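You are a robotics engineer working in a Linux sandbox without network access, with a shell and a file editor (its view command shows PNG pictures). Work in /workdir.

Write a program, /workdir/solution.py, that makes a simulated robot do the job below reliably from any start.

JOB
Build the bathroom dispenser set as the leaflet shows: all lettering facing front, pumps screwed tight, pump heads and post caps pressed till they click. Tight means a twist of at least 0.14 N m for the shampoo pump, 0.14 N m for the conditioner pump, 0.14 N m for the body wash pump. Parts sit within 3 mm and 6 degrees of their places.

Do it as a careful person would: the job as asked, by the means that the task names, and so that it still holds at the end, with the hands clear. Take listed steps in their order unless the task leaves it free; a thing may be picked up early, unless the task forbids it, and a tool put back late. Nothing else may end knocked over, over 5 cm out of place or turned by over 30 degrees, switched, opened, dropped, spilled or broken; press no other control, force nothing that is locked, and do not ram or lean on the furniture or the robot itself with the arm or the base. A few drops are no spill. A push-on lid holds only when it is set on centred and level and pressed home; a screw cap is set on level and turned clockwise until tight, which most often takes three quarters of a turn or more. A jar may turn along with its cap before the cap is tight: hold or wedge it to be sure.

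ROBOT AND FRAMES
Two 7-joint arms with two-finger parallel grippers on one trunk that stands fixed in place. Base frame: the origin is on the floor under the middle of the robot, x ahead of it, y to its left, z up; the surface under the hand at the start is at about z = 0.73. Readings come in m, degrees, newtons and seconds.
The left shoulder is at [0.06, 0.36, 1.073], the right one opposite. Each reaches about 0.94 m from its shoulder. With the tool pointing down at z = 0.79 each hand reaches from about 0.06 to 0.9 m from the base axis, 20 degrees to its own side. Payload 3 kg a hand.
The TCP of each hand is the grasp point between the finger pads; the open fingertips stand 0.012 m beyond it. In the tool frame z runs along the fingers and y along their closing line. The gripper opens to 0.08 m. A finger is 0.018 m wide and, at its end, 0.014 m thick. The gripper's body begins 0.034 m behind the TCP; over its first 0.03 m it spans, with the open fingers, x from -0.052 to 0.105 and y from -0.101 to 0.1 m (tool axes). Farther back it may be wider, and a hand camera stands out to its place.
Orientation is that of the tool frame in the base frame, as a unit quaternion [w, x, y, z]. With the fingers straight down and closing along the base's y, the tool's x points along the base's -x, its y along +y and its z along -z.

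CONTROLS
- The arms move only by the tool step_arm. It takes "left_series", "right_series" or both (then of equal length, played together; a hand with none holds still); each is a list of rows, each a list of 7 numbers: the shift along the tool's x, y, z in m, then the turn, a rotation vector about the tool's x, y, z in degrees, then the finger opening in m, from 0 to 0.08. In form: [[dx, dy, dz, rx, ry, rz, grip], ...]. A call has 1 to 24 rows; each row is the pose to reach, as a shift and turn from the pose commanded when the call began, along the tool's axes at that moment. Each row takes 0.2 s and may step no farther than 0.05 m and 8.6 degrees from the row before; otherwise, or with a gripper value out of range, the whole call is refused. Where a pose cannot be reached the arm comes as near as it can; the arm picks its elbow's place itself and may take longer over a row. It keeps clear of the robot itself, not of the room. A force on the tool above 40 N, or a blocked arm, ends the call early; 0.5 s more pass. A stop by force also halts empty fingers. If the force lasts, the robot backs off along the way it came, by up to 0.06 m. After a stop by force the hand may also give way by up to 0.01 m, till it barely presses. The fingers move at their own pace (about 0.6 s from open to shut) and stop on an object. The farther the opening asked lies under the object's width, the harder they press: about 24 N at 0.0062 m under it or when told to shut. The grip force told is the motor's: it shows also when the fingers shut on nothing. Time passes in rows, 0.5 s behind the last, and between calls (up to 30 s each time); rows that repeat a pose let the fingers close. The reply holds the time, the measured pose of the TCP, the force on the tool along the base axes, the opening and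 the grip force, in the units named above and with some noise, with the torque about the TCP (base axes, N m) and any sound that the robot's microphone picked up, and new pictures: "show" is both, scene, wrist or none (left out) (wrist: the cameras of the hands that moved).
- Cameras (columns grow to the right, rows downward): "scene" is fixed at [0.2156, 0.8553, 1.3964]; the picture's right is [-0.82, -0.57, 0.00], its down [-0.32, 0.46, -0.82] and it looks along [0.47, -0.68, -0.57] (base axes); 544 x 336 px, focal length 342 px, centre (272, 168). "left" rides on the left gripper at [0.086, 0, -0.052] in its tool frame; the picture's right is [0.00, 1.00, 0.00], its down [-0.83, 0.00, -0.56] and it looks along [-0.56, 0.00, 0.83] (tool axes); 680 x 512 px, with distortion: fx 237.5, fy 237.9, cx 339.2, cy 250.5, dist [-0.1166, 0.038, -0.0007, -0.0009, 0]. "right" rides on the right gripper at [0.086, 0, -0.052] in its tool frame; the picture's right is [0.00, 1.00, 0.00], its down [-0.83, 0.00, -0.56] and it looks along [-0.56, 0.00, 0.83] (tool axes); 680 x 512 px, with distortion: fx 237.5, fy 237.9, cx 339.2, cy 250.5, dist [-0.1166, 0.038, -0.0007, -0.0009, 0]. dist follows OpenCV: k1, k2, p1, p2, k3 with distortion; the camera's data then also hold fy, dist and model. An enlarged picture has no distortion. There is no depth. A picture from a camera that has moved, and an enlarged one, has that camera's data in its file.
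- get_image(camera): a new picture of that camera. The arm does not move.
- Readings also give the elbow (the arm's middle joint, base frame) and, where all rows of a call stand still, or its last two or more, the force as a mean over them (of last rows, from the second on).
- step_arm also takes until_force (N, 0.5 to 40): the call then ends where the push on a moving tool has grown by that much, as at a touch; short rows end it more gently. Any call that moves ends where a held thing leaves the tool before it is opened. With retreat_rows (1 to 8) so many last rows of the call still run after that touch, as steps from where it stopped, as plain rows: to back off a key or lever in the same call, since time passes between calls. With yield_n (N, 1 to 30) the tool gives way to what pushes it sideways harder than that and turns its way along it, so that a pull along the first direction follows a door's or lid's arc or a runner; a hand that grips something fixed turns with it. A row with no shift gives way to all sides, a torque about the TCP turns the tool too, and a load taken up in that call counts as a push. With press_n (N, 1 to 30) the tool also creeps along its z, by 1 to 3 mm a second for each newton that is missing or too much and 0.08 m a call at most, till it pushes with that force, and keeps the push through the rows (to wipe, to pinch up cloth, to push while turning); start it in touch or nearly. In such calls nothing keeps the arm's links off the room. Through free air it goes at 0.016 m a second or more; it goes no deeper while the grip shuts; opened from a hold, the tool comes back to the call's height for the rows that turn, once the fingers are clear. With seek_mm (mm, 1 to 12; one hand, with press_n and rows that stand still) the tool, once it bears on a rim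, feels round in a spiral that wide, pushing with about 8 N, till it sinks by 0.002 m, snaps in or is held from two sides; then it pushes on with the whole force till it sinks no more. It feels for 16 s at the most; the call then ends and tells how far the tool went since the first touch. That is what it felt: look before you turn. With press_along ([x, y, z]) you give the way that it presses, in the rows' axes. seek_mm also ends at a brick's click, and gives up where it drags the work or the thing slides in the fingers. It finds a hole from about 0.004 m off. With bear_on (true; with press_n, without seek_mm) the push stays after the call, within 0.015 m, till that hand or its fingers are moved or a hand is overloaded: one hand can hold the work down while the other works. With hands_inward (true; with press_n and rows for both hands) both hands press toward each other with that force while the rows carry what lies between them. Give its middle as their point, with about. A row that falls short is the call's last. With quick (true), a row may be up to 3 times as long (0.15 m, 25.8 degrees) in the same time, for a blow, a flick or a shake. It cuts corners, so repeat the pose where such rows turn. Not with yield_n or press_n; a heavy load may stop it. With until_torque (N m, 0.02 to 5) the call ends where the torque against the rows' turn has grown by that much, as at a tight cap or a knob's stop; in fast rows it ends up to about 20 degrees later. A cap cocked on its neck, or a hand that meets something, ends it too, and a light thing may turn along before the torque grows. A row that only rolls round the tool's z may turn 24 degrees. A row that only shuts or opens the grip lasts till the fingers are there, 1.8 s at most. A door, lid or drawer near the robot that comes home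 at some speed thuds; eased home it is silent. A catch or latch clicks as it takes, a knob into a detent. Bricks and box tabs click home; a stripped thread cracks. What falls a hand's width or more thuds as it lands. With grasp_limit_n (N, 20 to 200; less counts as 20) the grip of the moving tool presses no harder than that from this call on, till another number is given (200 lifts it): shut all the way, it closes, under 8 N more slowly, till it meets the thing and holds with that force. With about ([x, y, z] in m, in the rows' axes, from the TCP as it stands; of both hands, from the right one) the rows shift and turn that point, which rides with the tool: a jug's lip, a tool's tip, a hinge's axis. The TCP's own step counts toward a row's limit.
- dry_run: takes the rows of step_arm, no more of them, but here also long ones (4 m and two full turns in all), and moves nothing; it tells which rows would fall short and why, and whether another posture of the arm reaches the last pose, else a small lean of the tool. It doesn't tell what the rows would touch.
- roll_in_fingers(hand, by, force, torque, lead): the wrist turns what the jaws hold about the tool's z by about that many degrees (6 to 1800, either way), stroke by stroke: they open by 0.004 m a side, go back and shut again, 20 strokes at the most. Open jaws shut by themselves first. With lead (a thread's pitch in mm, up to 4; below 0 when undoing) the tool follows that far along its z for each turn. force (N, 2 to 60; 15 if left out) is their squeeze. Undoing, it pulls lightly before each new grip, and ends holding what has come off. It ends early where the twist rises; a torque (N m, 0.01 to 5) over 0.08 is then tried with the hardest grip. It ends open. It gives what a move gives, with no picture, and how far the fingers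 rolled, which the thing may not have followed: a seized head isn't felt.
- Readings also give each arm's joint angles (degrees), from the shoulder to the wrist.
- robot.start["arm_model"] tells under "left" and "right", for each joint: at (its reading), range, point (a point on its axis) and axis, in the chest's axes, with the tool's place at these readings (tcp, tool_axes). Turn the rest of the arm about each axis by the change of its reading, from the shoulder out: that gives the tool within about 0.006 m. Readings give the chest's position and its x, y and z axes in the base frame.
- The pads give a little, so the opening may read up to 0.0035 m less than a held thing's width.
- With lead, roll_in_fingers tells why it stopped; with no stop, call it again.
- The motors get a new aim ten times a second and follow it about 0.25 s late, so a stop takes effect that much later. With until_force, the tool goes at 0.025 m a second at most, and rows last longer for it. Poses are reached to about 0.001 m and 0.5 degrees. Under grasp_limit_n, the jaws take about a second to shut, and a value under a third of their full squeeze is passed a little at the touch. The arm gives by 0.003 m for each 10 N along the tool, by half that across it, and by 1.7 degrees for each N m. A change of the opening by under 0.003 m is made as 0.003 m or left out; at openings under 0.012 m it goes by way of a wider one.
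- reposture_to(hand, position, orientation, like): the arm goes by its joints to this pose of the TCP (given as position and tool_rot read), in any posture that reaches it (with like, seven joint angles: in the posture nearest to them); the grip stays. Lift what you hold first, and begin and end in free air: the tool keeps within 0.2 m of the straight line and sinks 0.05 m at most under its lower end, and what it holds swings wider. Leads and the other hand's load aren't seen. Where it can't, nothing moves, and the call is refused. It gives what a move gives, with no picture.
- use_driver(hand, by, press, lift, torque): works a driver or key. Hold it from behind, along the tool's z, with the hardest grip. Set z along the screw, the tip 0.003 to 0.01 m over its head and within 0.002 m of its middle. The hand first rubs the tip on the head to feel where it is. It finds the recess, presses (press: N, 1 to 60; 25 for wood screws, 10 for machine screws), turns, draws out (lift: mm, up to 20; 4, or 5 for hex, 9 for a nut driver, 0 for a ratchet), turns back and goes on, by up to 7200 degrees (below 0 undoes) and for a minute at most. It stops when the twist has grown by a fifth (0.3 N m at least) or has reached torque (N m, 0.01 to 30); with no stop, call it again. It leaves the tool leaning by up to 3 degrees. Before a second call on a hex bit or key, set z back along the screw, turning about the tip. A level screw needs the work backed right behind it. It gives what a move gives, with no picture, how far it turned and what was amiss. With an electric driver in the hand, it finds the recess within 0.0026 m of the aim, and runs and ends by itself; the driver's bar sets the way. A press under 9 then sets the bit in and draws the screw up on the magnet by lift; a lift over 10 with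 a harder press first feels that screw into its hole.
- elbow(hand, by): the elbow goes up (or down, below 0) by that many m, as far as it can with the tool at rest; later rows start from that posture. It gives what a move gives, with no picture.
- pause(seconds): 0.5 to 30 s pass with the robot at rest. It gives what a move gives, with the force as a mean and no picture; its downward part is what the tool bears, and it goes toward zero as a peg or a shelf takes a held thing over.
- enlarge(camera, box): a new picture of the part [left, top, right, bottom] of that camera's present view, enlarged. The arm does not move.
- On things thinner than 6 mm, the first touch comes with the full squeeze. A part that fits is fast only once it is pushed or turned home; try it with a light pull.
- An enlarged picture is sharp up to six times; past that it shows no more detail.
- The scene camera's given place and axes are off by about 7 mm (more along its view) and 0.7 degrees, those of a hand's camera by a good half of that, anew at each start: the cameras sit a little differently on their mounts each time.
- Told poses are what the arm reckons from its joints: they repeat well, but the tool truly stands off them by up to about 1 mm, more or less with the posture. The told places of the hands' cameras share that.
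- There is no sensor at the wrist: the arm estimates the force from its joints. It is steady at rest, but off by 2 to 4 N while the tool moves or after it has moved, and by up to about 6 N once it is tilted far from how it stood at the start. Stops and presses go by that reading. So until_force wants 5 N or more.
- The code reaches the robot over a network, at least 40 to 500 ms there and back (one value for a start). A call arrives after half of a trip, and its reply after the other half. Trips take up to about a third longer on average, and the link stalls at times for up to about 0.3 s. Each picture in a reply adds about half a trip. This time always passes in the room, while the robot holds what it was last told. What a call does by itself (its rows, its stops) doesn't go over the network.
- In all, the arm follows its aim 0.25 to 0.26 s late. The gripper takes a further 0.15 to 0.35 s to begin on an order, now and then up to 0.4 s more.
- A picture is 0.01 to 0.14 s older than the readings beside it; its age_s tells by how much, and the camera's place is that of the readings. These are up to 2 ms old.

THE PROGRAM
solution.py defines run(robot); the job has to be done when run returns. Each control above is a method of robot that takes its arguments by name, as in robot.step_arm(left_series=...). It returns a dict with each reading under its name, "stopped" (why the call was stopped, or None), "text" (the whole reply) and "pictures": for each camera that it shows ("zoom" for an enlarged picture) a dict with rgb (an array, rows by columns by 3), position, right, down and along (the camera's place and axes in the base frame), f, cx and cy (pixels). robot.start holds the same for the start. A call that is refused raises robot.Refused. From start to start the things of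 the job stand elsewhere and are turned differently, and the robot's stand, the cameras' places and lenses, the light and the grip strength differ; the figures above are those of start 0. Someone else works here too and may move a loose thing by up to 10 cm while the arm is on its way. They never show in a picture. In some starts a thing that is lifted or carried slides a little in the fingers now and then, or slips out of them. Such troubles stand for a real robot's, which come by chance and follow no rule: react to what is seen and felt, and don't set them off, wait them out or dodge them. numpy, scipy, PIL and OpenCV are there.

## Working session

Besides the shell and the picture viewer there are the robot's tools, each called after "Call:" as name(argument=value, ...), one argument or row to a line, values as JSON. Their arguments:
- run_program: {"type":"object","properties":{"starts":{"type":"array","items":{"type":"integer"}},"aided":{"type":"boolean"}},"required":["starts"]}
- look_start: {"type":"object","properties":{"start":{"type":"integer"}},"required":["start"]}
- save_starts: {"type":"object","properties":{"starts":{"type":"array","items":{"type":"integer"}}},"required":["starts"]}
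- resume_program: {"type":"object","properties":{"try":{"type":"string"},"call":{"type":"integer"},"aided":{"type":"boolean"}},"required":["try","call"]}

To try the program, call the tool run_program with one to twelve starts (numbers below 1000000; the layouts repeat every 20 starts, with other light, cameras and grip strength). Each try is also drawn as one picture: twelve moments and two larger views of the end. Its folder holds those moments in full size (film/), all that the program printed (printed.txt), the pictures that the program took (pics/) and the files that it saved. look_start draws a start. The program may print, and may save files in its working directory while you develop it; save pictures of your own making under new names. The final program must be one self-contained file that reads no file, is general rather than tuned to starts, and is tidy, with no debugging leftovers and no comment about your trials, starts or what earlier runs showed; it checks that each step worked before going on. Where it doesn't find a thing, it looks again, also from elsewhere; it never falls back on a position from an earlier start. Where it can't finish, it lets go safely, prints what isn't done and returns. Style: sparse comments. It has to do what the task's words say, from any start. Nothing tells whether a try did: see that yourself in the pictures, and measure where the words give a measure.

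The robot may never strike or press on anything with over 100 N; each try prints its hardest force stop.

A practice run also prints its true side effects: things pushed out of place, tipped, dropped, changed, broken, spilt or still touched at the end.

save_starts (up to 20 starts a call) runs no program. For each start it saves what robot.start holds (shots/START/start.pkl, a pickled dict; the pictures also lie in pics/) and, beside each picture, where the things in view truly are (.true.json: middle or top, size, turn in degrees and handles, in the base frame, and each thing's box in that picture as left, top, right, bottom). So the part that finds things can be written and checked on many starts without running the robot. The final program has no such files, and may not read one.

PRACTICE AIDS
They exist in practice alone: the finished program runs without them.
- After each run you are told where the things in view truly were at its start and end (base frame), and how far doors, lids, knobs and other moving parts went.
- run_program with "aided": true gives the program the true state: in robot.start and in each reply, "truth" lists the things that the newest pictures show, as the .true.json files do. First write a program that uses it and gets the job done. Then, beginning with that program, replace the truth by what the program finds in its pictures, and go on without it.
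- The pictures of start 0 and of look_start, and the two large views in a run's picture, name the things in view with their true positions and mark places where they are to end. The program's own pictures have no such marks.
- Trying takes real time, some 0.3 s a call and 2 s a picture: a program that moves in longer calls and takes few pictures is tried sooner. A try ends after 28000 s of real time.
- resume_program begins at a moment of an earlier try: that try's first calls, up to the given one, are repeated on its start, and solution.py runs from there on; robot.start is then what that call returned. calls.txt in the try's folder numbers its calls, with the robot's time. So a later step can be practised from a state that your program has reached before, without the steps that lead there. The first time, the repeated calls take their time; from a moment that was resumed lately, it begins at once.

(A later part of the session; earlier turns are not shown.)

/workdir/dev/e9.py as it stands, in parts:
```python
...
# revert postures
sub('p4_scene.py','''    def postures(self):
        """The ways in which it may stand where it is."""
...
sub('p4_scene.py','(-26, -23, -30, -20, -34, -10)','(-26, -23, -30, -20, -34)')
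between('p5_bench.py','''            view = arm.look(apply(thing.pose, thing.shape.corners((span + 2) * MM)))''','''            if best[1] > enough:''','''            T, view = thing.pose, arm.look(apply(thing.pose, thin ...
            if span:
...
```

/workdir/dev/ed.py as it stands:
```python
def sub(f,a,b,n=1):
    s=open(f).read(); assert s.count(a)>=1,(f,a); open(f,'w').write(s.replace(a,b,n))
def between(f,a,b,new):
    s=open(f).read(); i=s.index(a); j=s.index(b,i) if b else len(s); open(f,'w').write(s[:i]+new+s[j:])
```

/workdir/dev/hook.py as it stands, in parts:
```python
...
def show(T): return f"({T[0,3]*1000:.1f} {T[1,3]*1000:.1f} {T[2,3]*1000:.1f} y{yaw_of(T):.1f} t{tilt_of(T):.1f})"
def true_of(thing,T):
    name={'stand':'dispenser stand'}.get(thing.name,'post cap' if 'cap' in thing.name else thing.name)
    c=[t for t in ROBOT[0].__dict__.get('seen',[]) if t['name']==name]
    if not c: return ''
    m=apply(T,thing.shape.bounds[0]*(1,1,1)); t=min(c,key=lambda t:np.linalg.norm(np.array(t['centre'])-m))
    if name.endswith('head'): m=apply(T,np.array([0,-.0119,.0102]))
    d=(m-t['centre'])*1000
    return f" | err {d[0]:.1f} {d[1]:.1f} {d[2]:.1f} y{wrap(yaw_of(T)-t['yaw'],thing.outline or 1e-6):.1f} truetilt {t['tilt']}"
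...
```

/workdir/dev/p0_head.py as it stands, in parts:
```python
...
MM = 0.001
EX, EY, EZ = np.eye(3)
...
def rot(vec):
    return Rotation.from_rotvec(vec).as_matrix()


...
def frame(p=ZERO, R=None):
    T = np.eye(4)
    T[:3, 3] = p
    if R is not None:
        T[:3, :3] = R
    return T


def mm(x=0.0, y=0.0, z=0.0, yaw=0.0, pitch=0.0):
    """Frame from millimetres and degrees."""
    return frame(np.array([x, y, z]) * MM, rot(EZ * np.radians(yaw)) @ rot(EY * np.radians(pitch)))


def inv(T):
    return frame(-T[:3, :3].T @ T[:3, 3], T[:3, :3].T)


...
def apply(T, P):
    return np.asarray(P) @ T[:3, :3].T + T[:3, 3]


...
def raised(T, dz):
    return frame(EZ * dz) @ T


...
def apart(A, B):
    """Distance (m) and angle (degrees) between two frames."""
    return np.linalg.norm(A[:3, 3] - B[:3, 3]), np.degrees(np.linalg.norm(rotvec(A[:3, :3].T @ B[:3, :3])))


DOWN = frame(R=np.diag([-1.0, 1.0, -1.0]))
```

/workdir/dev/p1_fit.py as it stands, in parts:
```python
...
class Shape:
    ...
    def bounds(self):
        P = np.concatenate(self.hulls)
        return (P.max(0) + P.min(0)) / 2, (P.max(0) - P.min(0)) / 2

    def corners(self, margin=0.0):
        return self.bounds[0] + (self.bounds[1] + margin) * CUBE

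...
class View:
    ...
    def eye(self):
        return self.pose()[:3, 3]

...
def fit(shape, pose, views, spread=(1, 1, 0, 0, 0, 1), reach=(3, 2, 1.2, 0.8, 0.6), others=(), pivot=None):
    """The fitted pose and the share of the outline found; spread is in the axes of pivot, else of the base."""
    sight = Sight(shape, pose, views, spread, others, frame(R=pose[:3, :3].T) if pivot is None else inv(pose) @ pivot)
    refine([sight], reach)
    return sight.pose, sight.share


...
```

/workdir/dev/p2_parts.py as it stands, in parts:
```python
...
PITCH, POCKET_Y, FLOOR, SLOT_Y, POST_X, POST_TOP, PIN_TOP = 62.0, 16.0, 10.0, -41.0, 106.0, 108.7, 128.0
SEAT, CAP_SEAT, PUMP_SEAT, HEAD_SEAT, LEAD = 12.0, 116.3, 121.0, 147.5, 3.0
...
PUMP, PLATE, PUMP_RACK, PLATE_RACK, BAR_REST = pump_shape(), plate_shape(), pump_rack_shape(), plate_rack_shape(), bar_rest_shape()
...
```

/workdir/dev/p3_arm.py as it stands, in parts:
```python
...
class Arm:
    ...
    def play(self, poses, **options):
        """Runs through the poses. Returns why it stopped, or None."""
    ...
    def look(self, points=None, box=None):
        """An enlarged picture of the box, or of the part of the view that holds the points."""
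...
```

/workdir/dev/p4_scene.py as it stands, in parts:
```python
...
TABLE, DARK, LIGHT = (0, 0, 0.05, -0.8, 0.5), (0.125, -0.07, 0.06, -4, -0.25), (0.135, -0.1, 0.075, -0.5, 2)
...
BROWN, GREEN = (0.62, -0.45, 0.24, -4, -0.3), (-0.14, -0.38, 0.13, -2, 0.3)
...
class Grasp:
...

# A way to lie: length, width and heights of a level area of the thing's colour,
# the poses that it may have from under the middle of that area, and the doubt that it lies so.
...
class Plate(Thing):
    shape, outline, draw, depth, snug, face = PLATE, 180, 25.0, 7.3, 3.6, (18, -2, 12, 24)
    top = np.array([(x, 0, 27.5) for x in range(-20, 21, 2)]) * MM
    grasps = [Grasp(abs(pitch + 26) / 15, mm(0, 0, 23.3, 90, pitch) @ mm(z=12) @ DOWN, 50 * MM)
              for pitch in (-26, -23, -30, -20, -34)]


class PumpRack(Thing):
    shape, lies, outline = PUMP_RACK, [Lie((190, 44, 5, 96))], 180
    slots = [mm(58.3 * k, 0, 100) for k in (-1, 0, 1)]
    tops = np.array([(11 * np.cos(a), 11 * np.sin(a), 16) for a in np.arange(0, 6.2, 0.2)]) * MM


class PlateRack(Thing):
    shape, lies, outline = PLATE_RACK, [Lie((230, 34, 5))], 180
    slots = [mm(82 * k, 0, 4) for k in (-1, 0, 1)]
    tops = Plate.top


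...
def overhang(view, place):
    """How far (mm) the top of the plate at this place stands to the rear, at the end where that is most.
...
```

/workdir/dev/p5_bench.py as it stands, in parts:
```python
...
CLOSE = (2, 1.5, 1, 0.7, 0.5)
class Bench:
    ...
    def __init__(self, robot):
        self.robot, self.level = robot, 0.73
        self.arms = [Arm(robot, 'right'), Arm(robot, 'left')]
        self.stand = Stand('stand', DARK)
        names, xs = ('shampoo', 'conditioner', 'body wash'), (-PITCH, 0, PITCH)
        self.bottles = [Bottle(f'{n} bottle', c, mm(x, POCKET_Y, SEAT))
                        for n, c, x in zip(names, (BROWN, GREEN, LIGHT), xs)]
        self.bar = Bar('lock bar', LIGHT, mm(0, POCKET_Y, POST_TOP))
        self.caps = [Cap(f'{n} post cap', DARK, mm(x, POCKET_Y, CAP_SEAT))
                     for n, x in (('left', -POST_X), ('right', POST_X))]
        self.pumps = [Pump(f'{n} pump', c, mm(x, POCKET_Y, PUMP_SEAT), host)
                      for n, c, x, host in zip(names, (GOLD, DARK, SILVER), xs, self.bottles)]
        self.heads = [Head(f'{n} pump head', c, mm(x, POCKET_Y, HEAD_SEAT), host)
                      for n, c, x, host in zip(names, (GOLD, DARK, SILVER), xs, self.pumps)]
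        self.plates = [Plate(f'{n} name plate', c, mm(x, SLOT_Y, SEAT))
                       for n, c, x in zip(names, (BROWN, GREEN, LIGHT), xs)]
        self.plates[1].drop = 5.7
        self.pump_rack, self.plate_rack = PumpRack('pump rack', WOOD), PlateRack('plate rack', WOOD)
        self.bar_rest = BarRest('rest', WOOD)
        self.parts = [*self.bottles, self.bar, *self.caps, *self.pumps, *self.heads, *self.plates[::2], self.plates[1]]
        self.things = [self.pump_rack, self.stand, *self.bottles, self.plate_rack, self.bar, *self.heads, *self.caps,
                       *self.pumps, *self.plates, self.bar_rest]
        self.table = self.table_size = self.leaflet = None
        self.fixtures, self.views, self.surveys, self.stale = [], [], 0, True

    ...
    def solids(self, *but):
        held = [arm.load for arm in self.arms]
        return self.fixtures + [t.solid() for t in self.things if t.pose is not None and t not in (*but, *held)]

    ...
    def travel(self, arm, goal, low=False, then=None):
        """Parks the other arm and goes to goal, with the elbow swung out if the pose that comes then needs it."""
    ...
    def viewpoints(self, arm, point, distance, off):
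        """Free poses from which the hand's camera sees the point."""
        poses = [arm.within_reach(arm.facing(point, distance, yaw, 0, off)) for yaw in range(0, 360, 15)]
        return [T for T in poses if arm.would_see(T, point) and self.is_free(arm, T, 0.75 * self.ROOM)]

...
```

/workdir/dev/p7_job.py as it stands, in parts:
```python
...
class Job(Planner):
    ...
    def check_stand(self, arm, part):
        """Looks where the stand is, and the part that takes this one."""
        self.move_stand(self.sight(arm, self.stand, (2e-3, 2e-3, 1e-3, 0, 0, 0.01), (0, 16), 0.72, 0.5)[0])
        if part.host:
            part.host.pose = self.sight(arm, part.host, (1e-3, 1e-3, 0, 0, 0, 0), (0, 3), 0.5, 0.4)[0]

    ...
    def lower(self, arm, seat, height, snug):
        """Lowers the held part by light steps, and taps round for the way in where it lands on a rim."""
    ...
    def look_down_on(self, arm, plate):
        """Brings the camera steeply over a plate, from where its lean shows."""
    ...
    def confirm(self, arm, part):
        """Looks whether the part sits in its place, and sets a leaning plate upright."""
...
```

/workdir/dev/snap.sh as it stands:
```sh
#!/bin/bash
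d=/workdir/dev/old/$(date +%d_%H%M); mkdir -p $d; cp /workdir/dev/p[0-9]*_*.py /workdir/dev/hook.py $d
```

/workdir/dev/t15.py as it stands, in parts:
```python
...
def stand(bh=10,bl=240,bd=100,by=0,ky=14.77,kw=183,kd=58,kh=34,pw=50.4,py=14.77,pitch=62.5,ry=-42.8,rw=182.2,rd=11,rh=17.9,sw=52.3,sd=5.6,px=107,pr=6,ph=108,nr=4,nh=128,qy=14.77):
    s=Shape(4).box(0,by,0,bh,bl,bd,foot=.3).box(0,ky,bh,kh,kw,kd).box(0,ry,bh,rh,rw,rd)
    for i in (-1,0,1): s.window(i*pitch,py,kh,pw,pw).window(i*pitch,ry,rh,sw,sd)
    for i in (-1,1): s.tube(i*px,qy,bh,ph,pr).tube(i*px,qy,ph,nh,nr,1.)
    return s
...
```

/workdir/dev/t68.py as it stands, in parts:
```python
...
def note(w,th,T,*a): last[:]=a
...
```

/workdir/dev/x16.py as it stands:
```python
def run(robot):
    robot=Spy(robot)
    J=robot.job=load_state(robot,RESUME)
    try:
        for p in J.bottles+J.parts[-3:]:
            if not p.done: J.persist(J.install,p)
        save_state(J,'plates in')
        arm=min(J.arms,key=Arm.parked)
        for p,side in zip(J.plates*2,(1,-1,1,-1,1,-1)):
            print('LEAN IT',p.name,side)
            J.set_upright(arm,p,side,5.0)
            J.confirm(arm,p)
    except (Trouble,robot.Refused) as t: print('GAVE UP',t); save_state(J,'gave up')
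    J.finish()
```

```bash
cd /workdir/dev; cat p7_job.py
```

```text
# ---------------------------------------------------------------- the job

def fit_in_hand(part, T, view, others):
    """The pose of a held part that was at T and may have slid, tipped or rolled, and the share of its outline that shows."""
    def merit(pair):
        D = inv(T) @ pair[0]
        return pair[1] - min(0.19, 0.06 * tilt_of(D)) - min(0.13, 0.05 * abs(yaw_of(D)))

    jaws, turn = mm(*view.tool[:3, 3] / MM, closing_yaw(view.tool)), 0.02 * bool(part.outline)
    angles, guesses = range(-12, 13, 3), [(T, 2e-3)]
    rolls = angles if part.outline and view.opening < 0.03 else [0]
    for pitches, yaws, tip, keep in (([0], rolls, 2e-3, 2), (angles, [0], 0.02, 3)):
        slid = [jaws @ mm(z=z, pitch=pitch) @ inv(jaws) @ T @ mm(yaw=yaw)
                for z in np.arange(-22, 6) for pitch in pitches for yaw in yaws]
        guesses += [(G, tip) for _, G in search(part.shape, slid, [view], 0, 1.5, others, keep)]
    fits = [fit(part.shape, G, [view], (1e-4, 7e-4, 2e-3, tip / 3, tip, turn), CLOSE, others, jaws) for G, tip in guesses]
    note('holdfits', None, None, *[f'{s:.2f}/{tilt_of(inv(T) @ G):.1f}/{yaw_of(inv(T) @ G):.1f}' for G, s in fits])
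    return max(fits, key=merit)


class Job(Planner):

    # ---- taking and leaving

    def take(self, part, goal):
        """Looks at the part from close by and grips it in a way that suits goal. Returns the arm."""
        way = self.choose(part, part.pose, goal)
        if way.arm is None:
            raise Trouble(f'the {part.name} is out of reach')
        arm, grasp, part.pose = way.arm, way.grasp, way.start
        note('pick', part, part.pose, arm.side, way.cost, show(grasp.pose), round(arm.roll(part.pose @ grasp.pose)))
        part.tries[arm, grasp] += 1
        arm.opening, tool = grasp.width + OPEN_TO_TAKE, part.pose @ grasp.pose
        self.travel(arm, arm.hover(tool), then=tool)
        self.locate(arm, part)
        tool = part.pose @ grasp.pose
        if arm.feel(tool @ frame(-0.025 * EZ), tool):
            raise Trouble(f'the fingers met something on the way to the {part.name}')
        arm.grip(0)
        note('gripped', None, None, arm.width * 1000, arm.squeeze)
        if not -0.004 < arm.width - grasp.width < 0.002:
            raise Trouble(f'the {part.name} was not gripped')
        arm.load, arm.held = part, inv(arm.pose) @ part.pose
        arm.source = part.pose, part.rack, part.seated
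        return arm

    def pick(self, part, goal):
        arm = self.take(part, goal)
        lift = part.depth + 10 if part.seated or self.fallen(part) else part.draw
        part.rack, part.seated = None, False
        arm.go(raised(arm.aim, lift * MM), step=0.02)
        return arm

    def let_go(self, arm):
        """Opens the fingers and draws back."""
        part, arm.load = arm.load, None
        part.pose = arm.pose @ arm.held
        arm.grip(arm.width + OPEN_TO_LEAVE + MM)
        arm.go(arm.hover(arm.aim))

    def check_hold(self, arm):
        """Looks how the part lies in the fingers: as it did, or slid and tipped."""
        part, T = arm.load, arm.pose @ arm.held
        view, others = arm.look(apply(T, part.shape.corners(0.012))), self.solids()[1:]
        note('HOLD', part, T, view, others, arm.pose)
        found, share = fit_in_hand(part, T, view, others)
        note('sight', part, found, share, 'hold', show(inv(T) @ found))
        if share < 0.4:
            raise Trouble(f'the {part.name} does not lie in the fingers as it should')
        arm.held = inv(arm.pose) @ found

    def leaving_pose(self, arm, goal):
        """Of the poses that are the same as goal to the held part, the best one to leave it in."""
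        part = arm.load
        grasp = Grasp(0, inv(arm.held), arm.width)
        cost, T = self.easiest(arm, part, goal, grasp, part.depth + 12, OPEN_TO_LEAVE, self.solids())
        if not np.isfinite(cost):
            raise Trouble(f'the {part.name} cannot be left there as it is held')
        return T

    def set_down(self, arm, goal, slot=False):
        """Leaves the held part at goal, on the table or in a slot."""
        part = arm.load
        over = raised(goal, (max(part.draw, part.depth) + 5) * MM)
        self.travel(arm, over @ inv(arm.held), part.low, goal @ inv(arm.held))
        if part is not self.stand:
            with contextlib.suppress(Trouble):
                self.check_hold(arm)
        over, tool = over @ inv(arm.held), goal @ inv(arm.held)
        if arm.feel(raised(over, -0.003), raised(tool, 0.01 if slot else 0.004), force=8 + max(0, -arm.force[2])):
            down = not slot and arm.pose[2, 3] < tool[2, 3] + 0.012
        else:
            down = self.lower(arm, tool, 10, 3) if slot else not arm.play([tool] * 4)
        if not down:
            arm.go(over)
            raise Trouble(f'something is in the way of the {part.name}')
        self.let_go(arm)
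        part.pose = goal

    def shift(self, part, goal):
        """Sets the part down elsewhere on the table."""
        arm = self.pick(part, goal)
        self.set_down(arm, self.leaving_pose(arm, goal))
        part.tries.clear()
        self.locate(arm, part)

    def set_up_stand(self):
        aside, spot = self.bottles_in_the_way()
        for bottle in aside:
            self.find_front(bottle)
            self.shift(bottle, self.stopover(bottle, spot @ bottle.goal, (spot, self.stand.pose)))
        if spot is not self.stand.pose:
            self.shift(self.stand, spot)

    # ---- putting a part in

    def check_stand(self, arm, part):
        """Looks where the stand is, and the part that takes this one."""
        self.move_stand(self.sight(arm, self.stand, (2e-3, 2e-3, 1e-3, 0, 0, 0.01), (0, 16), 0.72, 0.5)[0])
        if part.host:
            part.host.pose = self.sight(arm, part.host, (1e-3, 1e-3, 0, 0, 0, 0), (0, 3), 0.5, 0.4)[0]

    def bears(self, arm, T, poses=()):
        """Goes by the poses to T. Returns whether something keeps the hand from getting down there."""
        if arm.play([*poses, T, T, T]):
            raise Trouble(f'the {arm.side} hand met too much force')
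        note('bears', None, None, np.round((arm.pose[:3, 3] - T[:3, 3]) / MM, 1), np.round(arm.force, 1), len(poses))
        return arm.pose[2, 3] - T[2, 3] > 1.4 * MM

    def lower(self, arm, seat, height, snug):
        """Lowers the held part by light steps, and taps round for the way in where it lands on a rim."""
        for up in np.linspace(height, 0, int(np.ceil(height / 2.6)) + 1)[1:]:
            T = raised(seat, up * MM)
            if self.bears(arm, T):
                if arm.pose[2, 3] - seat[2, 3] < snug * MM:
                    break
                T = raised(T, arm.pose[2, 3] - T[2, 3] - 2.8 * MM)
                for radius in (0.7, 1.3, 1.9, 2.5):
                    angles = np.linspace(0, 2 * np.pi, int(8 * radius) + 2)
                    taps = [mm(radius * np.cos(a), radius * np.sin(a), z) @ T for a in angles for z in (1.5, 0)]
                    if not self.bears(arm, T, taps):
                        break
                else:
                    return False
        return True

    def insert(self, arm, part):
        """Brings the held part over its place, looks and lowers it. Returns whether it went in."""
        goal = self.leaving_pose(arm, self.place_of(part))
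        spin, over = inv(self.place_of(part)) @ goal, raised(goal, (part.depth - part.drop + 12) * MM) @ inv(arm.held)
        beside = [arm.within_reach(frame(self.stand.pose[:3, :3] @ (0, way * part.aside * MM, up)) @ over)
                  for up in (0.0, 0.04, 0.09) for way in (-1, 1)]
        free = [T for T in beside if part.aside and self.is_free(arm, T, 0.012)]
        self.travel(arm, min(free or [over], key=lambda T: 5 * T[2, 3] + apart(T, arm.aim)[0]), part.low)
        self.check_hold(arm)
        self.check_stand(arm, part)
        if tilt_of(arm.pose @ arm.held) > 5:
            self.leaving_pose(arm, self.place_of(part))
        place = self.place_of(part) @ spin @ inv(arm.held)
        over = raised(place, (part.depth - part.drop + 12) * MM)
        height = (part.rim or part.depth) - part.drop + 2.5
        if free:
            self.move(arm, over, low=True)
        if arm.feel(raised(over, -0.006), raised(place, height * MM)):
            return False
        return self.lower(arm, raised(place, part.proud * MM), height - part.proud, max(1.8, part.snug - part.drop))

    def withdraw(self, arm):
        """Tries the held part with a light pull and draws it out of its place unless it is fast. Returns whether it came."""
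        part, start = arm.load, arm.pose
        arm.play([start] * 3)
        if arm.feel(raised(start, 0.01), step=0.002):
            arm.go(start)
            return False
        over = raised(self.place_of(part), (part.depth - part.drop + 12) * MM) @ inv(arm.held)
        arm.feel(raised(arm.aim, max(0, over[2, 3] - arm.aim[2, 3])))
        return True

    def press(self, arm):
        """Pushes down till it clicks. Returns whether it did, or at least holds against a pull."""
        for _ in range(9):
            if 'snap' in arm.sounds or arm.force[2] > 30:
                break
            arm.play([raised(arm.aim, -3 * MM)] * 3)
            note('pressed', None, None, f'{arm.pose[2, 3] / MM:.1f}', np.round(arm.force, 1), arm.sounds)
        arm.play([arm.pose] * 4)
        return 'snap' in arm.sounds or not self.withdraw(arm)

    def free_turn(self, arm, T, way):
        """How far the hand can turn from T: clockwise for way 1, back for -1."""
        solids = self.solids(*self.pumps)
        for angle in range(8, 320, 8):
            P = T @ mm(yaw=way * angle)
            if abs(arm.roll(T) - way * angle) > 146 or self.gaps(arm.balls(), P, solids).min() < MM:
                return angle - 8
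        return 312

    def regrip(self, arm, T):
        """Lets go of the collar and takes it anew at T, with the hand turned back."""
        arm.grip(arm.width + 7 * MM)
        back = raised(T, 0.016) @ mm(yaw=-self.free_turn(arm, raised(T, 0.016), -1))
        arm.go(raised(arm.aim, 0.016), back, raised(back, -0.016))
        arm.grip(0)

    def screw(self, arm, part):
        """Turns the pump till the twist stops the hand three times running. Returns whether it did."""
        arm.play([raised(arm.pose, -2.5 * MM)] * 2)
        arm.load, part.pose = None, arm.pose @ arm.held
        home = (self.stand.pose @ part.goal)[2, 3]
        stops, turned = 0, 0.0
        for _ in range(16):
            room = self.free_turn(arm, arm.aim, 1)
            if room < (48 if turned else 16):
                self.regrip(arm, frame(part.pose[:3, 3] + 15 * MM * EZ, arm.aim[:3, :3]))
                room = self.free_turn(arm, arm.aim, 1)
            start = arm.aim
            strokes = [start @ mm(z=a * LEAD / 360, yaw=a) for a in range(8, room + 1, 8)]
            stopped = arm.play(strokes + strokes[-1:], until_torque=0.3)
            angle = arm.roll(start) - arm.roll(arm.pose)
            turned += angle
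            part.pose[2, 3] = max(home, part.pose[2, 3] - angle * LEAD / 360 * MM)
            stops = 0 if not stopped else stops + 1 if angle < 45 else 1
            note('turned', None, None, turned, f'{arm.pose[2, 3] / MM:.1f}', np.round(arm.force, 1), stops)
            if stops == 3 or turned > 1500:
                break
        arm.load, arm.held = part, inv(arm.pose) @ part.pose
        return stops == 3

    def set_upright(self, arm, plate, side, extra):
        """Pushes a plate upright, and extra mm on, with the shut fingertips; side is 1 if it leans to the rear, else -1."""
        contact, height = (mm(9, 0, 5), 28) if side > 0 else (mm(-9, 0, 12), 25)

        def tips(y, z):
            return self.stand.pose @ plate.goal @ mm(0, side * y, height + z, 90, -33) @ DOWN @ inv(contact)

        arm.grip(0)
        self.travel(arm, tips(10, 12), then=tips(10, 0))
        arm.feel(tips(10, 0), tips(2 - extra, 0), step=0.002)
        arm.go(tips(7, 0), tips(7, 12), step=0.005)
        arm.go(arm.hover(arm.aim))
        arm.opening = 0.08

    def look_down_on(self, arm, plate):
        """Brings the camera steeply over a plate, from where its lean shows."""
        place = self.stand.pose @ plate.goal
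        poses = [T for distance in (0.24, 0.28) for T in self.viewpoints(arm, place[:3, 3], distance, 15)
                 if apply(inv(place), arm.eye(T))[1] < -0.01]
        if poses:
            self.travel(arm, min(poses, key=lambda T: T[2, 3] + apart(T, arm.aim)[1] / 3000))
        self.check_stand(arm, plate)

    def inspect(self, arm, part):
        """How the part sits against its place, seen from here or else from other sides; None if it is not there."""
        if part in self.plates:
            self.look_down_on(arm, part)
            offsets = [frame(0.004 * EZ, rot(EX * lean)) @ mm(z=-4) for lean in (0, -0.18, 0.18)]
            spread = (2e-3, 7e-4, 5e-4, 0.1, 0, 0.03)
        else:
            offsets, spread = [mm(z=z) for z in (0, 4, 8)], (2e-3, 2e-3, 2e-3, 0, 0, 0.05 * bool(part.outline))
        place, been = self.stand.pose @ part.goal, [arm.aim]
        while True:
            view, others = arm.look(apply(place, part.shape.corners(0.005))), self.solids(part)[1:]
            fits = [fit(part.shape, place @ D, [view], spread, CLOSE, others, place @ D) for D in offsets]
            T, share = max(fits, key=lambda pair: pair[1] - 20 * (pair[0][2, 3] - place[2, 3]))
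            note('sight', part, T, share, 'placed', show(inv(place) @ T), *[f'{s:.2f}/{tilt_of(G):.1f}' for G, s in fits])
            if share > 0.45 and not (part in self.plates and is_colour(tints(view, apply(T, part.top)), DARK).mean() > 0.5):
                return inv(place) @ T
            poses = [P for P in self.viewpoints(arm, apply(place, part.shape.bounds[0]), 0.2, 0)
                     if all(apart(P, B)[1] > 25 for B in been)]
            if len(been) == 3 or not poses:
                return None
            been.append(min(poses, key=lambda P: arm.eye(P) @ place[:3, 1]))
            self.travel(arm, been[-1])

    def confirm(self, arm, part):
        """Looks whether the part sits in its place, and sets a leaning plate upright."""
        D = self.inspect(arm, part)
        for extra in (0.5, 1.5, 0.0, 2.5):
            if part in self.plates and D is not None and tilt_of(D) > 4.5:
                self.set_upright(arm, part, np.sign(D[1, 2]), extra)
                D = self.inspect(arm, part)
        part.seated = D is not None
        part.pose = self.stand.pose @ part.goal @ D if part.seated else None
        part.done = part.seated and np.linalg.norm(D[:3, 3]) < 3 * MM and apart(D, frame())[1] < 6
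        if not part.done:
            raise Trouble(f'the {part.name} does not sit in its place')

    def fetch(self, part):
        """Picks the part up to suit its place, by way of the table if one grasp will not do. Returns the arm."""
        if part.pose is None:
            raise Trouble(f'the {part.name} was not found')
        for other in self.in_the_way(part):
            self.shift(other, self.stopover(other, self.place_of(other), [part.pose]))
        for _ in range(3):
            if self.fallen(part):
                self.shift(part, self.righting(part))
        self.find_front(part)
        goal = self.place_of(part)
        cost = self.choose(part, part.pose, goal).cost
        if part.lies and not part.seated and cost > 2:
            detour, T = self.best_stop(part, self.spots_between(part, goal, 0.06), lambda _: [goal])
            if detour < cost:
                self.shift(part, T)
        return self.pick(part, goal)

    def fasten(self, arm, part):
        return self.screw(arm, part) if isinstance(part, Pump) else not part.proud or self.press(arm)

    def install(self, part):
        arm = self.take(part, part.pose) if part.seated and part.proud else self.fetch(part)
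        for _ in range(3):
            arm.sounds = ''
            part.seated = part.seated or self.insert(arm, part) or not self.withdraw(arm)
            if part.seated and self.fasten(arm, part):
                break
            part.seated = part.seated and not self.withdraw(arm)
        else:
            raise Trouble(f'the {part.name} did not go in')
        self.let_go(arm)
        self.confirm(arm, part)
        if part is self.plates[1]:
            for plate in self.plates[::2]:
                self.confirm(arm, plate)

    # ---- after trouble

    def over(self, arm, T):
        """Whether what the hand holds, or has just held, is right above T."""
        return np.linalg.norm((arm.pose @ arm.held - T)[:2, 3]) < 0.008

    def trace(self, arm):
        """Looks whether a part that slipped out has dropped into its place, or back to where it came from."""
        part, arm.lost, places = arm.lost, None, [arm.source]
        if part is not self.stand:
            places.append((raised(self.place_of(part), (part.proud - part.drop) * MM), None, True))
        places = [place for place in places if self.over(arm, place[0])]
        arm.grip(0.06)
        for part.pose, part.rack, part.seated in places:
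            with contextlib.suppress(Trouble):
                return self.locate(arm, part)
        part.pose, part.rack, part.seated = None, None, False

    def get_clear(self, arm):
        """Parks the hand, and by the arm's joints where a straight way fails."""
        try:
            self.park(arm)
        except Trouble:
            if not arm.feel(self.clearing(arm, arm.aim), step=0.012, force=15):
                arm.reposture(arm.home)

    def put_back(self, arm):
        part, (pose, rack, seated) = arm.load, arm.source
        if rack is self.plate_rack:
            off_slot = apply(inv(rack.pose), pose[:3, 3])[1]
            pose = frame(-off_slot * (abs(off_slot) > 2.5 * MM) * rack.pose[:3, 1]) @ pose
        if not part.low:
            self.get_clear(arm)
        self.set_down(arm, pose, bool(rack or seated))
        part.rack, part.seated = rack, seated

    def back_off(self, arm):
        """Frees the hand and parks it. A part that is in its place stays there; any other goes back."""
        part = arm.load
        if part in self.parts and not part.seated and self.over(arm, self.place_of(part)):
            part.seated = not self.withdraw(arm)
        if part and part.seated:
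            self.let_go(arm)
        elif part:
            self.put_back(arm)
        elif not arm.parked():
            if arm.lost:
                self.trace(arm)
            elif arm.squeeze > 4:
                arm.grip(arm.width + OPEN_TO_LEAVE)
            with contextlib.suppress(Trouble):
                arm.feel(arm.hover(arm.aim), step=0.012, force=15)
        self.get_clear(arm)

    def abandon(self, arm):
        """Lowers what the hand still holds onto the freest part of the table."""
        part = arm.load
        spots = [mm(x, arm.sign * y, self.level / MM) for x in range(440, 701, 40) for y in range(0, 401, 40)]
        spot = spots[self.free_spots(part, spots, 0.03).argmax()]
        self.travel(arm, frame(spot[:3, 3] + 0.15 * EZ, arm.aim[:3, :3]))
        arm.feel(raised(arm.aim, -0.14), force=8 + max(0, -arm.force[2]))
        self.let_go(arm)

    # ---- the whole

    def persist(self, step, *args):
        """Takes the step; after any trouble backs off, looks round and tries anew."""
        for left in range(5, -1, -1):
            try:
                if self.stale:
                    for arm in sorted(self.arms, key=Arm.parked) if self.surveys else ():
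                        self.back_off(arm)
                    self.look_round()
                return step(*args)
            except (Trouble, self.robot.Refused) as trouble:
                print(f'Trouble: {trouble}.')
                self.stale = True
                if not left:
                    raise

    def build(self):
        self.persist(self.set_up_stand)
        self.assemble()

    def assemble(self):
        for _ in range(2):
            for part in self.parts:
                if not part.done:
                    self.persist(self.install, part)

    def finish(self):
        """Leaves the hands empty and clear."""
        for arm in sorted(self.arms, key=Arm.parked) * 2:
            with contextlib.suppress(Trouble, self.robot.Refused):
                self.back_off(arm)
            with contextlib.suppress(Trouble, self.robot.Refused):
                if arm.load:
                    self.abandon(arm)
```

```bash
cd /workdir/dev; ./snap.sh; cat t71.py; cat ed.py; cat dv.py | head -80
```

```text
from t61 import *
for r,v,n,k,S,t,tt in cases():
    P=S@mm((k-1)*PITCH,SLOT_Y,SEAT); o=overhang(v,P); e=apply(inv(P),v.eye())
    if r>='037' or tt or o is None or abs(o)>1.5: print(r,n,k,'fit',t,'true',tt,'over',o if o is None else round(o,1),'elev',round(np.degrees(np.arctan2(-e[1],e[2]-.028))))
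def sub(f,a,b,n=1):
    s=open(f).read(); assert s.count(a)>=1,(f,a); open(f,'w').write(s.replace(a,b,n))
def between(f,a,b,new):
    s=open(f).read(); i=s.index(a); j=s.index(b,i) if b else len(s); open(f,'w').write(s[:i]+new+s[j:])
import pickle,glob,os,sys,json,time
for f in sorted(glob.glob('/workdir/dev/p[0-9]*_*.py')): exec(compile(open(f).read(),f,'exec'))
from PIL import Image
def rundir(n): return n if isinstance(n,str) else glob.glob(f'/workdir/runs/{n:03d}_*')[0]
def views(run,tag=None,shared=True,nums=None):
    run=rundir(run); out=[]; lenses={}
    pngs=sorted(glob.glob(run+'/pics/*_zoom.png'),key=lambda f:int(os.path.basename(f).split('_')[0]))
    fs=sorted(glob.glob(run+'/v[0-9]*.pkl'),key=lambda f:int(os.path.basename(f)[1:-4]))
    pngs=pngs[len(pngs)-len(fs):]
    for k,(f,png) in enumerate(zip(fs,pngs)):
        if nums and k+1 not in nums: continue
        d=pickle.load(open(f,'rb'))
        if tag and not any(d['tag'].startswith(t) for t in ([tag] if isinstance(tag,str) else tag)): continue
        L=lenses.setdefault(d['side'],Lens(d['mount'])) if shared else Lens(d['mount'])
        L.error=d['error']
        v=View(dict(d['pic'],rgb=np.array(Image.open(png).convert('RGB'))),L,d['tcp'],d['opening']); v.d=d; v.tag=d['tag']; v.side=d['side']; v.num=k+1
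        out.append(v)
    return out
def truth(start):
    T={}
    for c in ['scene','left','right']:
        for t in json.load(open(f'/workdir/shots/{start%20}/pics/000_{c}.true.json'))['things']:
            T[(t['name'],tuple(t['centre']))]=t
    return list(T.values())
def draw(view,items=(),scale=1,others=()):
    im=cv2.resize(view.rgb,None,fx=scale,fy=scale,interpolation=cv2.INTER_CUBIC if scale>1 else cv2.INTER_AREA)
    im=(255*(im/255.)**0.8).astype(np.uint8)
    for shape,T in items:
        Q,uv,n,w=view.edges(shape,T,others)
        for p in uv: cv2.circle(im,tuple(np.round(((p+.5)*scale-.5)*16).astype(int)),11,(255,0,0),-1,cv2.LINE_AA,4)
    return im
def sheet(name,ims,cols=2,rot=True,labels=None):
    h=max(i.shape[0] for i in ims);w=max(i.shape[1] for i in ims)
    M=np.zeros((-(-len(ims)//cols)*h,cols*w,3),np.uint8)
    for k,i in enumerate(ims):
        M[k//cols*h:k//cols*h+i.shape[0],k%cols*w:k%cols*w+i.shape[1]]=i[::-1,::-1] if rot else i
        if labels: cv2.putText(M,str(labels[k]),(k%cols*w+3,k//cols*h+14),0,.45,(255,255,0),1,cv2.LINE_AA)
    Image.fromarray(M).save(f'/workdir/pics/{name}.png')
def show(T): return f"({T[0,3]*1000:.2f} {T[1,3]*1000:.2f} {T[2,3]*1000:.2f} yaw {yaw_of(T):.2f} tilt {tilt_of(T):.2f})"
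def dims(make,par,sets,names=None,iters=6,reach=0.8,verbose=True,free=(1,1,0,0,0,1)):
    from scipy.spatial import cKDTree
    par=dict(par); names=names or list(par)
    for it in range(iters):
        sh=make(**par); rows=[];Js=[];Ws=[]
        shs={k:make(**{**par,k:par[k]+1e-3}) for k in names}
        for S in sets:
            S[0],q=fit(sh,S[0],S[1],free,(reach,reach)); T=S[0]
            for v in S[1]:
                Q,uv,n,w=v.edges(sh,T)
                if not len(Q): continue
                px=max(1.5,reach*MM*v.scale(T[:3,3])); off,tr=find_edges(v,uv,n,px); J=[]
                for k in names:
                    Q2,uv2,_,_=v.edges(shs[k],T)
                    d,i=cKDTree(Q2).query(Q); uv2=np.where(d[:,None]<1e-5,uv2[i],uv)
                    J.append(((uv2-uv)*n).sum(1)/1e-3)
                Js.append(np.array(J).T);rows.append(off);Ws.append(np.c_[w*tr,np.full(len(w),px*.4)])
        J=np.vstack(Js);e=np.concatenate(rows);W0=np.vstack(Ws);d=np.zeros(len(names))
        for _ in range(8):
            W=W0[:,0]/(1+((e-J@d)/W0[:,1])**2)**2
            d=np.linalg.solve(J.T@(J*W[:,None])+0.3*np.eye(len(d)),J.T@(W*e))
        for k,x in zip(names,d): par[k]+=x
    if verbose: print({k:round(float(v),2) for k,v in par.items()},'rms',np.sqrt((W*(e-J@d)**2).sum()/W.sum()).round(3))
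    return par
def tpose(start,name,k=0):
    t=[t for t in truth(start) if t['name']==name][k]; c=np.array(t['centre'])*1000; z=t['foot_top_z'][0]*1000
    T=mm(c[0],c[1],z,t['yaw'])
    if name.endswith('head'): T=T@mm(0,12,0)
    if name.endswith('pump'): T=T@mm(0,0,84)
    return T
def calib(V,side,T0,use=('stand','survey','far'),fingers=True,verbose=True):
    vs=[v for v in V if v.side==side]; lens=vs[0].lens; lens.error=np.zeros(6)
    S=[]
    fv=[v for v in vs if v.tag=='fingers'][0]
    if fingers:
        if fv.opening is not None: fv.gap=fv.opening; fv.opening=None
        S.append(Sight(finger_edges(fv.gap),fv.tool,[fv],np.zeros(6)))
    st=Sight(STAND,T0,[v for v in vs if v.tag in use],(1,1,.003,0,0,1))
    refine(S+[st],(7,6,5,4,3,2.5,2,1.5,1.2,.8,.6,.6),lens)
    if verbose: print(side,np.round(lens.error*1000,2),show(st.pose),[round(s.share,2) for s in S+[st]])
    return st.pose
```

```bash
cd /workdir/dev; cat > _e.py <<'EOF'
from ed import *
between('p7_job.py','    def look_down_on(','    def confirm(','''    def inspect_plate(self, arm, plate):
        """How a plate leans in its slot, seen from steeply above; None if it is not there."""
        place = self.stand.pose @ plate.goal
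        poses = [T for distance in (0.24, 0.28, 0.32) for T in self.viewpoints(arm, place[:3, 3], distance, 15)
                 if apply(inv(place), arm.eye(T))[1] < -0.01]
        if poses:
            self.travel(arm, min(poses, key=lambda T: T[2, 3] + apart(T, arm.aim)[1] / 3000))
        self.check_stand(arm, plate)
        place = self.stand.pose @ plate.goal
        top = overhang(arm.look(apply(place, PLATE.corners(0.005))), place)
        note('overhang', plate, None, top, np.round(apply(inv(place), arm.eye(arm.pose)) / MM), true_of(plate, place))
        return None if top is None else frame(0.0036 * EZ, rot(-EX * np.arctan2(top, 24.4))) @ mm(z=-3.6)

    def inspect(self, arm, part):
        """How the part sits against its place, seen from here or else from other sides; None if it is not there."""
        if part in self.plates:
            return self.inspect_plate(arm, part)
        place, been = self.stand.pose @ part.goal, [arm.aim]
        spread = (2e-3, 2e-3, 2e-3, 0, 0, 0.05 * bool(part.outline))
        while True:
            view, others = arm.look(apply(place, part.shape.corners(0.005))), self.solids(part)[1:]
            fits = [fit(part.shape, raised(place, z * MM), [view], spread, CLOSE, others) for z in (0, 4, 8)]
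            T, share = max(fits, key=lambda pair: pair[1] - 20 * (pair[0][2, 3] - place[2, 3]))
            note('sight', part, T, share, 'placed', show(inv(place) @ T), *[f'{s:.2f}' for G, s in fits])
            if share > 0.45:
                return inv(place) @ T
            poses = [P for P in self.viewpoints(arm, apply(place, part.shape.bounds[0]), 0.2, 0)
                     if all(apart(P, B)[1] > 25 for B in been)]
            if len(been) == 3 or not poses:
                return None
            been.append(min(poses, key=lambda P: arm.eye(P) @ place[:3, 1]))
            self.travel(arm, been[-1])

''')
between('p4_scene.py','    top = np.array([(x, 0, 27.5)','class PumpRack','''    grasps = end_grasps(23.3)


class MiddlePlate(Plate):
    """The fingers do not fit between its neighbours, so it is held by its very top and let go early."""
    grasps, drop = end_grasps(24.4), 4.3


''')
sub('p4_scene.py','    tops = Plate.top\n','    tops = np.array([(x, 0, 27.5) for x in range(-20, 21, 2)]) * MM\n')
sub('p4_scene.py','''# A way to lie:''','''def end_grasps(tips):
    """Grasps of a plate by its ends, from the front, with the fingertips at this height on it."""
    return [Grasp(abs(pitch + 26) / 15, mm(0, 0, tips, 90, pitch) @ mm(z=12) @ DOWN, 50 * MM)
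            for pitch in (-26, -23, -30, -20, -34)]


# A way to lie:''')
sub('p5_bench.py','''        self.plates = [Plate(f'{n} name plate', c, mm(x, SLOT_Y, SEAT))
                       for n, c, x in zip(names, (BROWN, GREEN, LIGHT), xs)]
        self.plates[1].drop = 5.7
''','''        self.plates = [kind(f'{n} name plate', c, mm(x, SLOT_Y, SEAT))
                       for kind, n, c, x in zip((Plate, MiddlePlate, Plate), names, (BROWN, GREEN, LIGHT), xs)]
''')
sub('p7_job.py','''        return self.lower(arm, raised(place, part.proud * MM), height - part.proud, max(1.8, part.snug - part.drop))
''','''        inside = self.lower(arm, raised(place, part.proud * MM), height - part.proud, max(1.8, part.snug - part.drop))
        if inside and part.drop:
            arm.play([arm.pose] * 3)
        return inside
''')
EOF
python3 _e.py; grep -n "part.shape)" p6_plan.py; ./b.sh 037_start16 293 x16.py
```

```text
18:        solids = [solid for solid in solids if not (part.drop and solid[0] is part.shape)] + [(part.shape, T)]
2154 ../solution.py
```

Call:
resume_program(
  try="037_start16",
  call=293,
  aided=true,
)

```text
start 16: the program ran to its end; ended at 1339 s after 277 calls; force stops 0; side effects: none; picture: runs/040_start16/film.png
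truly, at the start (base frame, m): dispenser stand middle [0.522, -0.154, 0.794], turned -17.0 degrees; shampoo bottle middle [0.615, 0.36, 0.791], turned 66.0 degrees; shampoo name plate middle [0.402, 0.215, 0.748], turned -73.0 degrees; conditioner bottle middle [0.599, 0.249, 0.791], turned 19.0 degrees; conditioner name plate middle [0.425, 0.136, 0.748], turned -73.0 degrees; body wash bottle middle [0.396, -0.023, 0.791], turned 105.0 degrees; body wash name plate middle [0.378, 0.293, 0.748], turned -73.0 degrees; lock bar middle [0.542, 0.081, 0.746], turned -83.0 degrees; shampoo pump middle [0.561, -0.318, 0.806], turned -79.0 degrees; shampoo pump head middle [0.396, -0.48, 0.74], turned -97.0 degrees; conditioner pump middle [0.571, -0.375, 0.806], turned -79.0 degrees; conditioner pump head middle [0.363, -0.304, 0.74], turned -114.0 degrees; body wash pump middle [0.582, -0.432, 0.806], turned -79.0 degrees; body wash pump head middle [0.396, -0.421, 0.74], turned -64.0 degrees; post cap middle [0.483, -0.366, 0.739], turned -105.0 degrees; post cap middle [0.416, -0.338, 0.739], turned -87.0 degrees
truly, at the end (base frame, m): dispenser stand middle [0.459, -0.101, 0.794], turned -70.0 degrees; shampoo bottle middle [0.453, -0.036, 0.803], turned -70.0 degrees; shampoo name plate middle [0.399, -0.057, 0.756], turned -70.0 degrees; conditioner bottle middle [0.475, -0.095, 0.803], turned -70.0 degrees; conditioner name plate middle [0.421, -0.114, 0.756], turned -70.0 degrees; body wash bottle middle [0.496, -0.154, 0.803], turned -69.0 degrees; body wash name plate middle [0.442, -0.174, 0.756], turned -70.0 degrees; lock bar middle [0.542, 0.081, 0.746], turned -83.0 degrees; shampoo pump middle [0.561, -0.318, 0.806], turned -79.0 degrees; shampoo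 pump head middle [0.396, -0.48, 0.74], turned -97.0 degrees; conditioner pump middle [0.571, -0.375, 0.806], turned -79.0 degrees; conditioner pump head middle [0.363, -0.304, 0.74], turned -114.0 degrees; body wash pump middle [0.582, -0.432, 0.806], turned -79.0 degrees; body wash pump head middle [0.396, -0.421, 0.74], turned -64.0 degrees; post cap middle [0.483, -0.366, 0.739], turned -105.0 degrees; post cap middle [0.416, -0.338, 0.739], turned -87.0 degrees
#313 Trouble: the body wash name plate cannot be left there as it is held.
```

```bash
cd /workdir; grep -v "holdfits\|cand\|face\|felt\|sight dispenser\|sight stand" runs/040_start16/log.txt | cut -c1-200 | head -150
```

```text
== state 293 before body wash name plate
  #295 v1 t687 c1 sight body wash name plate (372.3 292.1 734.3 y-73.3 t0.0) 0.724  | err -3.7 -0.9 0.3 y-0.3 truetilt 12
  #295 v1 t687 c2 pick body wash name plate (372.3 292.1 734.3 y-73.3 t0.0) left 2.691 (-0.0 -4.7 34.3 y-90.0 t157.0) 83 
      #297 reposture_to {} stopped: None {}
  #300 v2 t703 c2 sight body wash name plate (372.8 288.2 734.3 y-73.3 t0.0) 0.594  | err -3.2 -4.8 0.3 y-0.3 truetilt 12
  #301 v3 t703 c2 sight body wash name plate (372.2 290.3 734.3 y-73.3 t0.0) 0.619  | err -3.8 -2.7 0.3 y-0.3 truetilt 12
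  #304 v3 t713 c2 gripped   49.000 27.200 
      #308 reposture_to {} stopped: None {}
  #311 v4 t737 c5 sight body wash name plate (448.1 -170.7 761.2 y-70.0 t12.1) 0.905 hold (0.5 7.1 -0.3 y0.2 t12.0)  | err 0.3 0.4 -0.2 y0.0 truetilt 12
Trouble: the body wash name plate cannot be left there as it is held.
      #319 reposture_to {} stopped: None {}
  #322 v7 t768 c8 sight body wash name plate (379.2 290.1 764.4 y-72.9 t0.1) 0.868 hold (0.0 0.0 -0.0 y0.4 t0.0)  | err 0.2 0.1 -0.6 y0.1 truetilt 1
  #324 v7 t774 c8 bears   [0.1 0.  0.1] [-1.1 -0.2  0.3] 0 
  #325 v7 t775 c8 bears   [-0.1 -0.2  0.1] [ 0.6 -0.5  0.6] 0 
  #326 v7 t776 c8 bears   [-0.2  0.   0.5] [ 0.4 -1.4  1. ] 0 
  #327 v7 t777 c8 bears   [ 0.3 -0.3  0.6] [-1.3 -2.5  1.2] 0 
      #331 reposture_to {} stopped: None {}
      #333 reposture_to {} stopped: None {}
      #341 reposture_to {} stopped: None {}
      #346 reposture_to {} stopped: None {}
      #354 reposture_to {} stopped: None {}
  #357 v17 t835 c11 found stand (460.3 -101.0 730.3 y-69.9 t0.0) 0.713  | err 1.3 0.0 -0.2 y0.1 truetilt 0
  #357 v17 t835 c20 found stand (460.3 -101.0 730.3 y-69.9 t0.0) 0.720  | err 1.3 0.0 -0.2 y0.1 truetilt 0
== state 357 before body wash name plate
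  #357 v17 t835 c31 pick body wash name plate (378.9 290.1 734.3 y-73.3 t0.0) left 2.282 (-0.0 -5.3 34.1 y-90.0 t154.0) 84 
      #359 reposture_to {} stopped: None {}
  #362 v18 t870 c32 sight body wash name plate (378.0 289.2 734.1 y-74.2 t0.0) 0.690  | err -1.0 -0.8 0.1 y-0.2 truetilt 0
  #365 v18 t879 c32 gripped   49.000 27.200 
  #371 v19 t898 c34 sight body wash name plate (443.6 -173.6 762.3 y-69.9 t0.3) 0.838 hold (-0.3 0.0 0.0 y-0.0 t0.0)  | err -1.4 -0.6 -0.7 y-0.9 truetilt 0
  #375 v21 t904 c35 bears   [0.8 0.3 0.7] [-0.7 -2.5  0. ] 0 
  #376 v21 t906 c35 bears   [ 0.4 -0.   0.2] [-0.4 -1.   0.4] 0 
  #377 v21 t907 c35 bears   [ 0.7 -0.2  0.3] [-1.4 -0.8  0.3] 0 
  #378 v21 t908 c35 bears   [ 0.8 -0.4  0.3] [-1.1 -1.6  1.6] 0 
      #383 reposture_to {} stopped: None {}
  #387 v24 t921 c36 overhang body wash name plate  0.600 [ -7. -79. 226.]  | err -1.1 1.4 0.4 y-1.1 truetilt 0 
== state 387 before conditioner name plate
  #391 v25 t932 c37 sight conditioner name plate (425.3 135.3 734.4 y-74.4 t0.0) 0.603  | err -0.7 0.3 0.4 y-1.4 truetilt 0
  #392 v26 t932 c37 sight conditioner name plate (425.2 135.4 734.4 y-74.5 t0.0) 0.580  | err -0.8 0.4 0.4 y-1.5 truetilt 0
  #392 v26 t932 c37 pick conditioner name plate (425.3 135.3 734.4 y-74.4 t0.0) left 0.000 (-0.0 -5.3 35.2 y-90.0 t154.0) 103 
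  #396 v27 t947 c38 sight conditioner name plate (424.3 134.8 734.3 y-73.5 t0.0) 0.793  | err -1.7 -0.2 0.3 y-0.5 truetilt 0
  #398 v27 t953 c38 gripped   49.000 27.200 
      #401 reposture_to {} stopped: None {}
  #404 v28 t969 c40 sight conditioner name plate (419.9 -114.6 761.8 y-70.1 t0.2) 0.792 hold (-0.0 0.0 -0.0 y0.2 t0.0)  | err -2.1 0.3 -0.2 y-0.1 truetilt 0
  #408 v30 t975 c41 bears   [-0.1  0.1 -0. ] [-1.7 -0.5  0.2] 0 
  #409 v30 t976 c41 bears   [-0.2  0.1  0.6] [-1.5 -1.   1.2] 0 
  #410 v30 t978 c41 bears   [-0.6  0.2  0.3] [-2.3 -0.9  0.3] 0 
  #417 v33 t986 c43 overhang conditioner name plate  0.500 [ -6. -79. 227.]  | err -1.2 -0.6 0.2 y-0.1 truetilt 0 
  #421 v36 t990 c44 overhang shampoo name plate  0.400 [ -7. -79. 227.]  | err -1.2 -0.1 -0.1 y-1.0 truetilt 0 
  #425 v39 t994 c45 overhang body wash name plate  0.600 [ -7. -79. 226.]  | err -1.2 1.3 0.5 y-1.1 truetilt 0 
== state 425 plates in
LEAN IT shampoo name plate 1
      #433 reposture_to {} stopped: None {}
  #437 v42 t1023 c47 overhang shampoo name plate  -4.300 [ -7. -79. 227.]  | err 0.7 0.8 -0.1 y0.0 truetilt 10 
      #445 reposture_to {} stopped: None {}
  #449 v45 t1052 c48 overhang shampoo name plate  0.400 [ -7. -79. 226.]  | err -1.4 -0.3 -0.1 y0.0 truetilt 0 
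LEAN IT conditioner name plate -1
      #457 reposture_to {} stopped: None {}
  #461 v48 t1080 c50 overhang conditioner name plate  3.900 [ -7. -79. 226.]  | err -2.3 -0.3 0.0 y-0.1 truetilt 10 
      #469 reposture_to {} stopped: None {}
  #473 v51 t1108 c51 overhang conditioner name plate  -0.700 [ -6. -79. 226.]  | err -0.1 0.7 -0.1 y-0.0 truetilt 0 
LEAN IT body wash name plate 1
      #481 reposture_to {} stopped: None {}
  #485 v54 t1136 c52 overhang body wash name plate  -4.100 [ -7. -79. 226.]  | err -0.3 1.2 0.4 y-0.1 truetilt 10 
  #495 v57 t1160 c53 overhang body wash name plate  0.800 [ -7. -79. 226.]  | err -2.3 1.4 0.6 y-0.1 truetilt 0 
LEAN IT shampoo name plate -1
      #503 reposture_to {} stopped: None {}
  #507 v60 t1188 c55 overhang shampoo name plate  3.600 [ -7. -79. 227.]  | err -2.2 -0.0 -0.1 y0.0 truetilt 10 
      #515 reposture_to {} stopped: None {}
  #519 v63 t1216 c56 overhang shampoo name plate  -0.800 [ -7. -79. 226.]  | err -0.3 0.6 0.1 y0.1 truetilt 0 
LEAN IT conditioner name plate 1
      #527 reposture_to {} stopped: None {}
  #531 v66 t1244 c58 overhang conditioner name plate  -4.300 [ -7. -79. 226.]  | err 0.8 0.6 0.2 y-0.0 truetilt 10 
      #539 reposture_to {} stopped: None {}
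  #543 v69 t1272 c59 overhang conditioner name plate  0.500 [ -7. -79. 227.]  | err -1.1 -0.5 0.2 y-0.0 truetilt 0 
LEAN IT body wash name plate -1
      #551 reposture_to {} stopped: None {}
  #555 v72 t1300 c60 overhang body wash name plate  4.000 [ -7. -79. 226.]  | err -3.1 0.3 0.5 y-0.1 truetilt 10 
  #565 v75 t1324 c61 overhang body wash name plate  -0.400 [ -6. -79. 227.]  | err -1.3 1.2 0.4 y-0.1 truetilt 0 
      #569 reposture_to {} stopped: None {}
```

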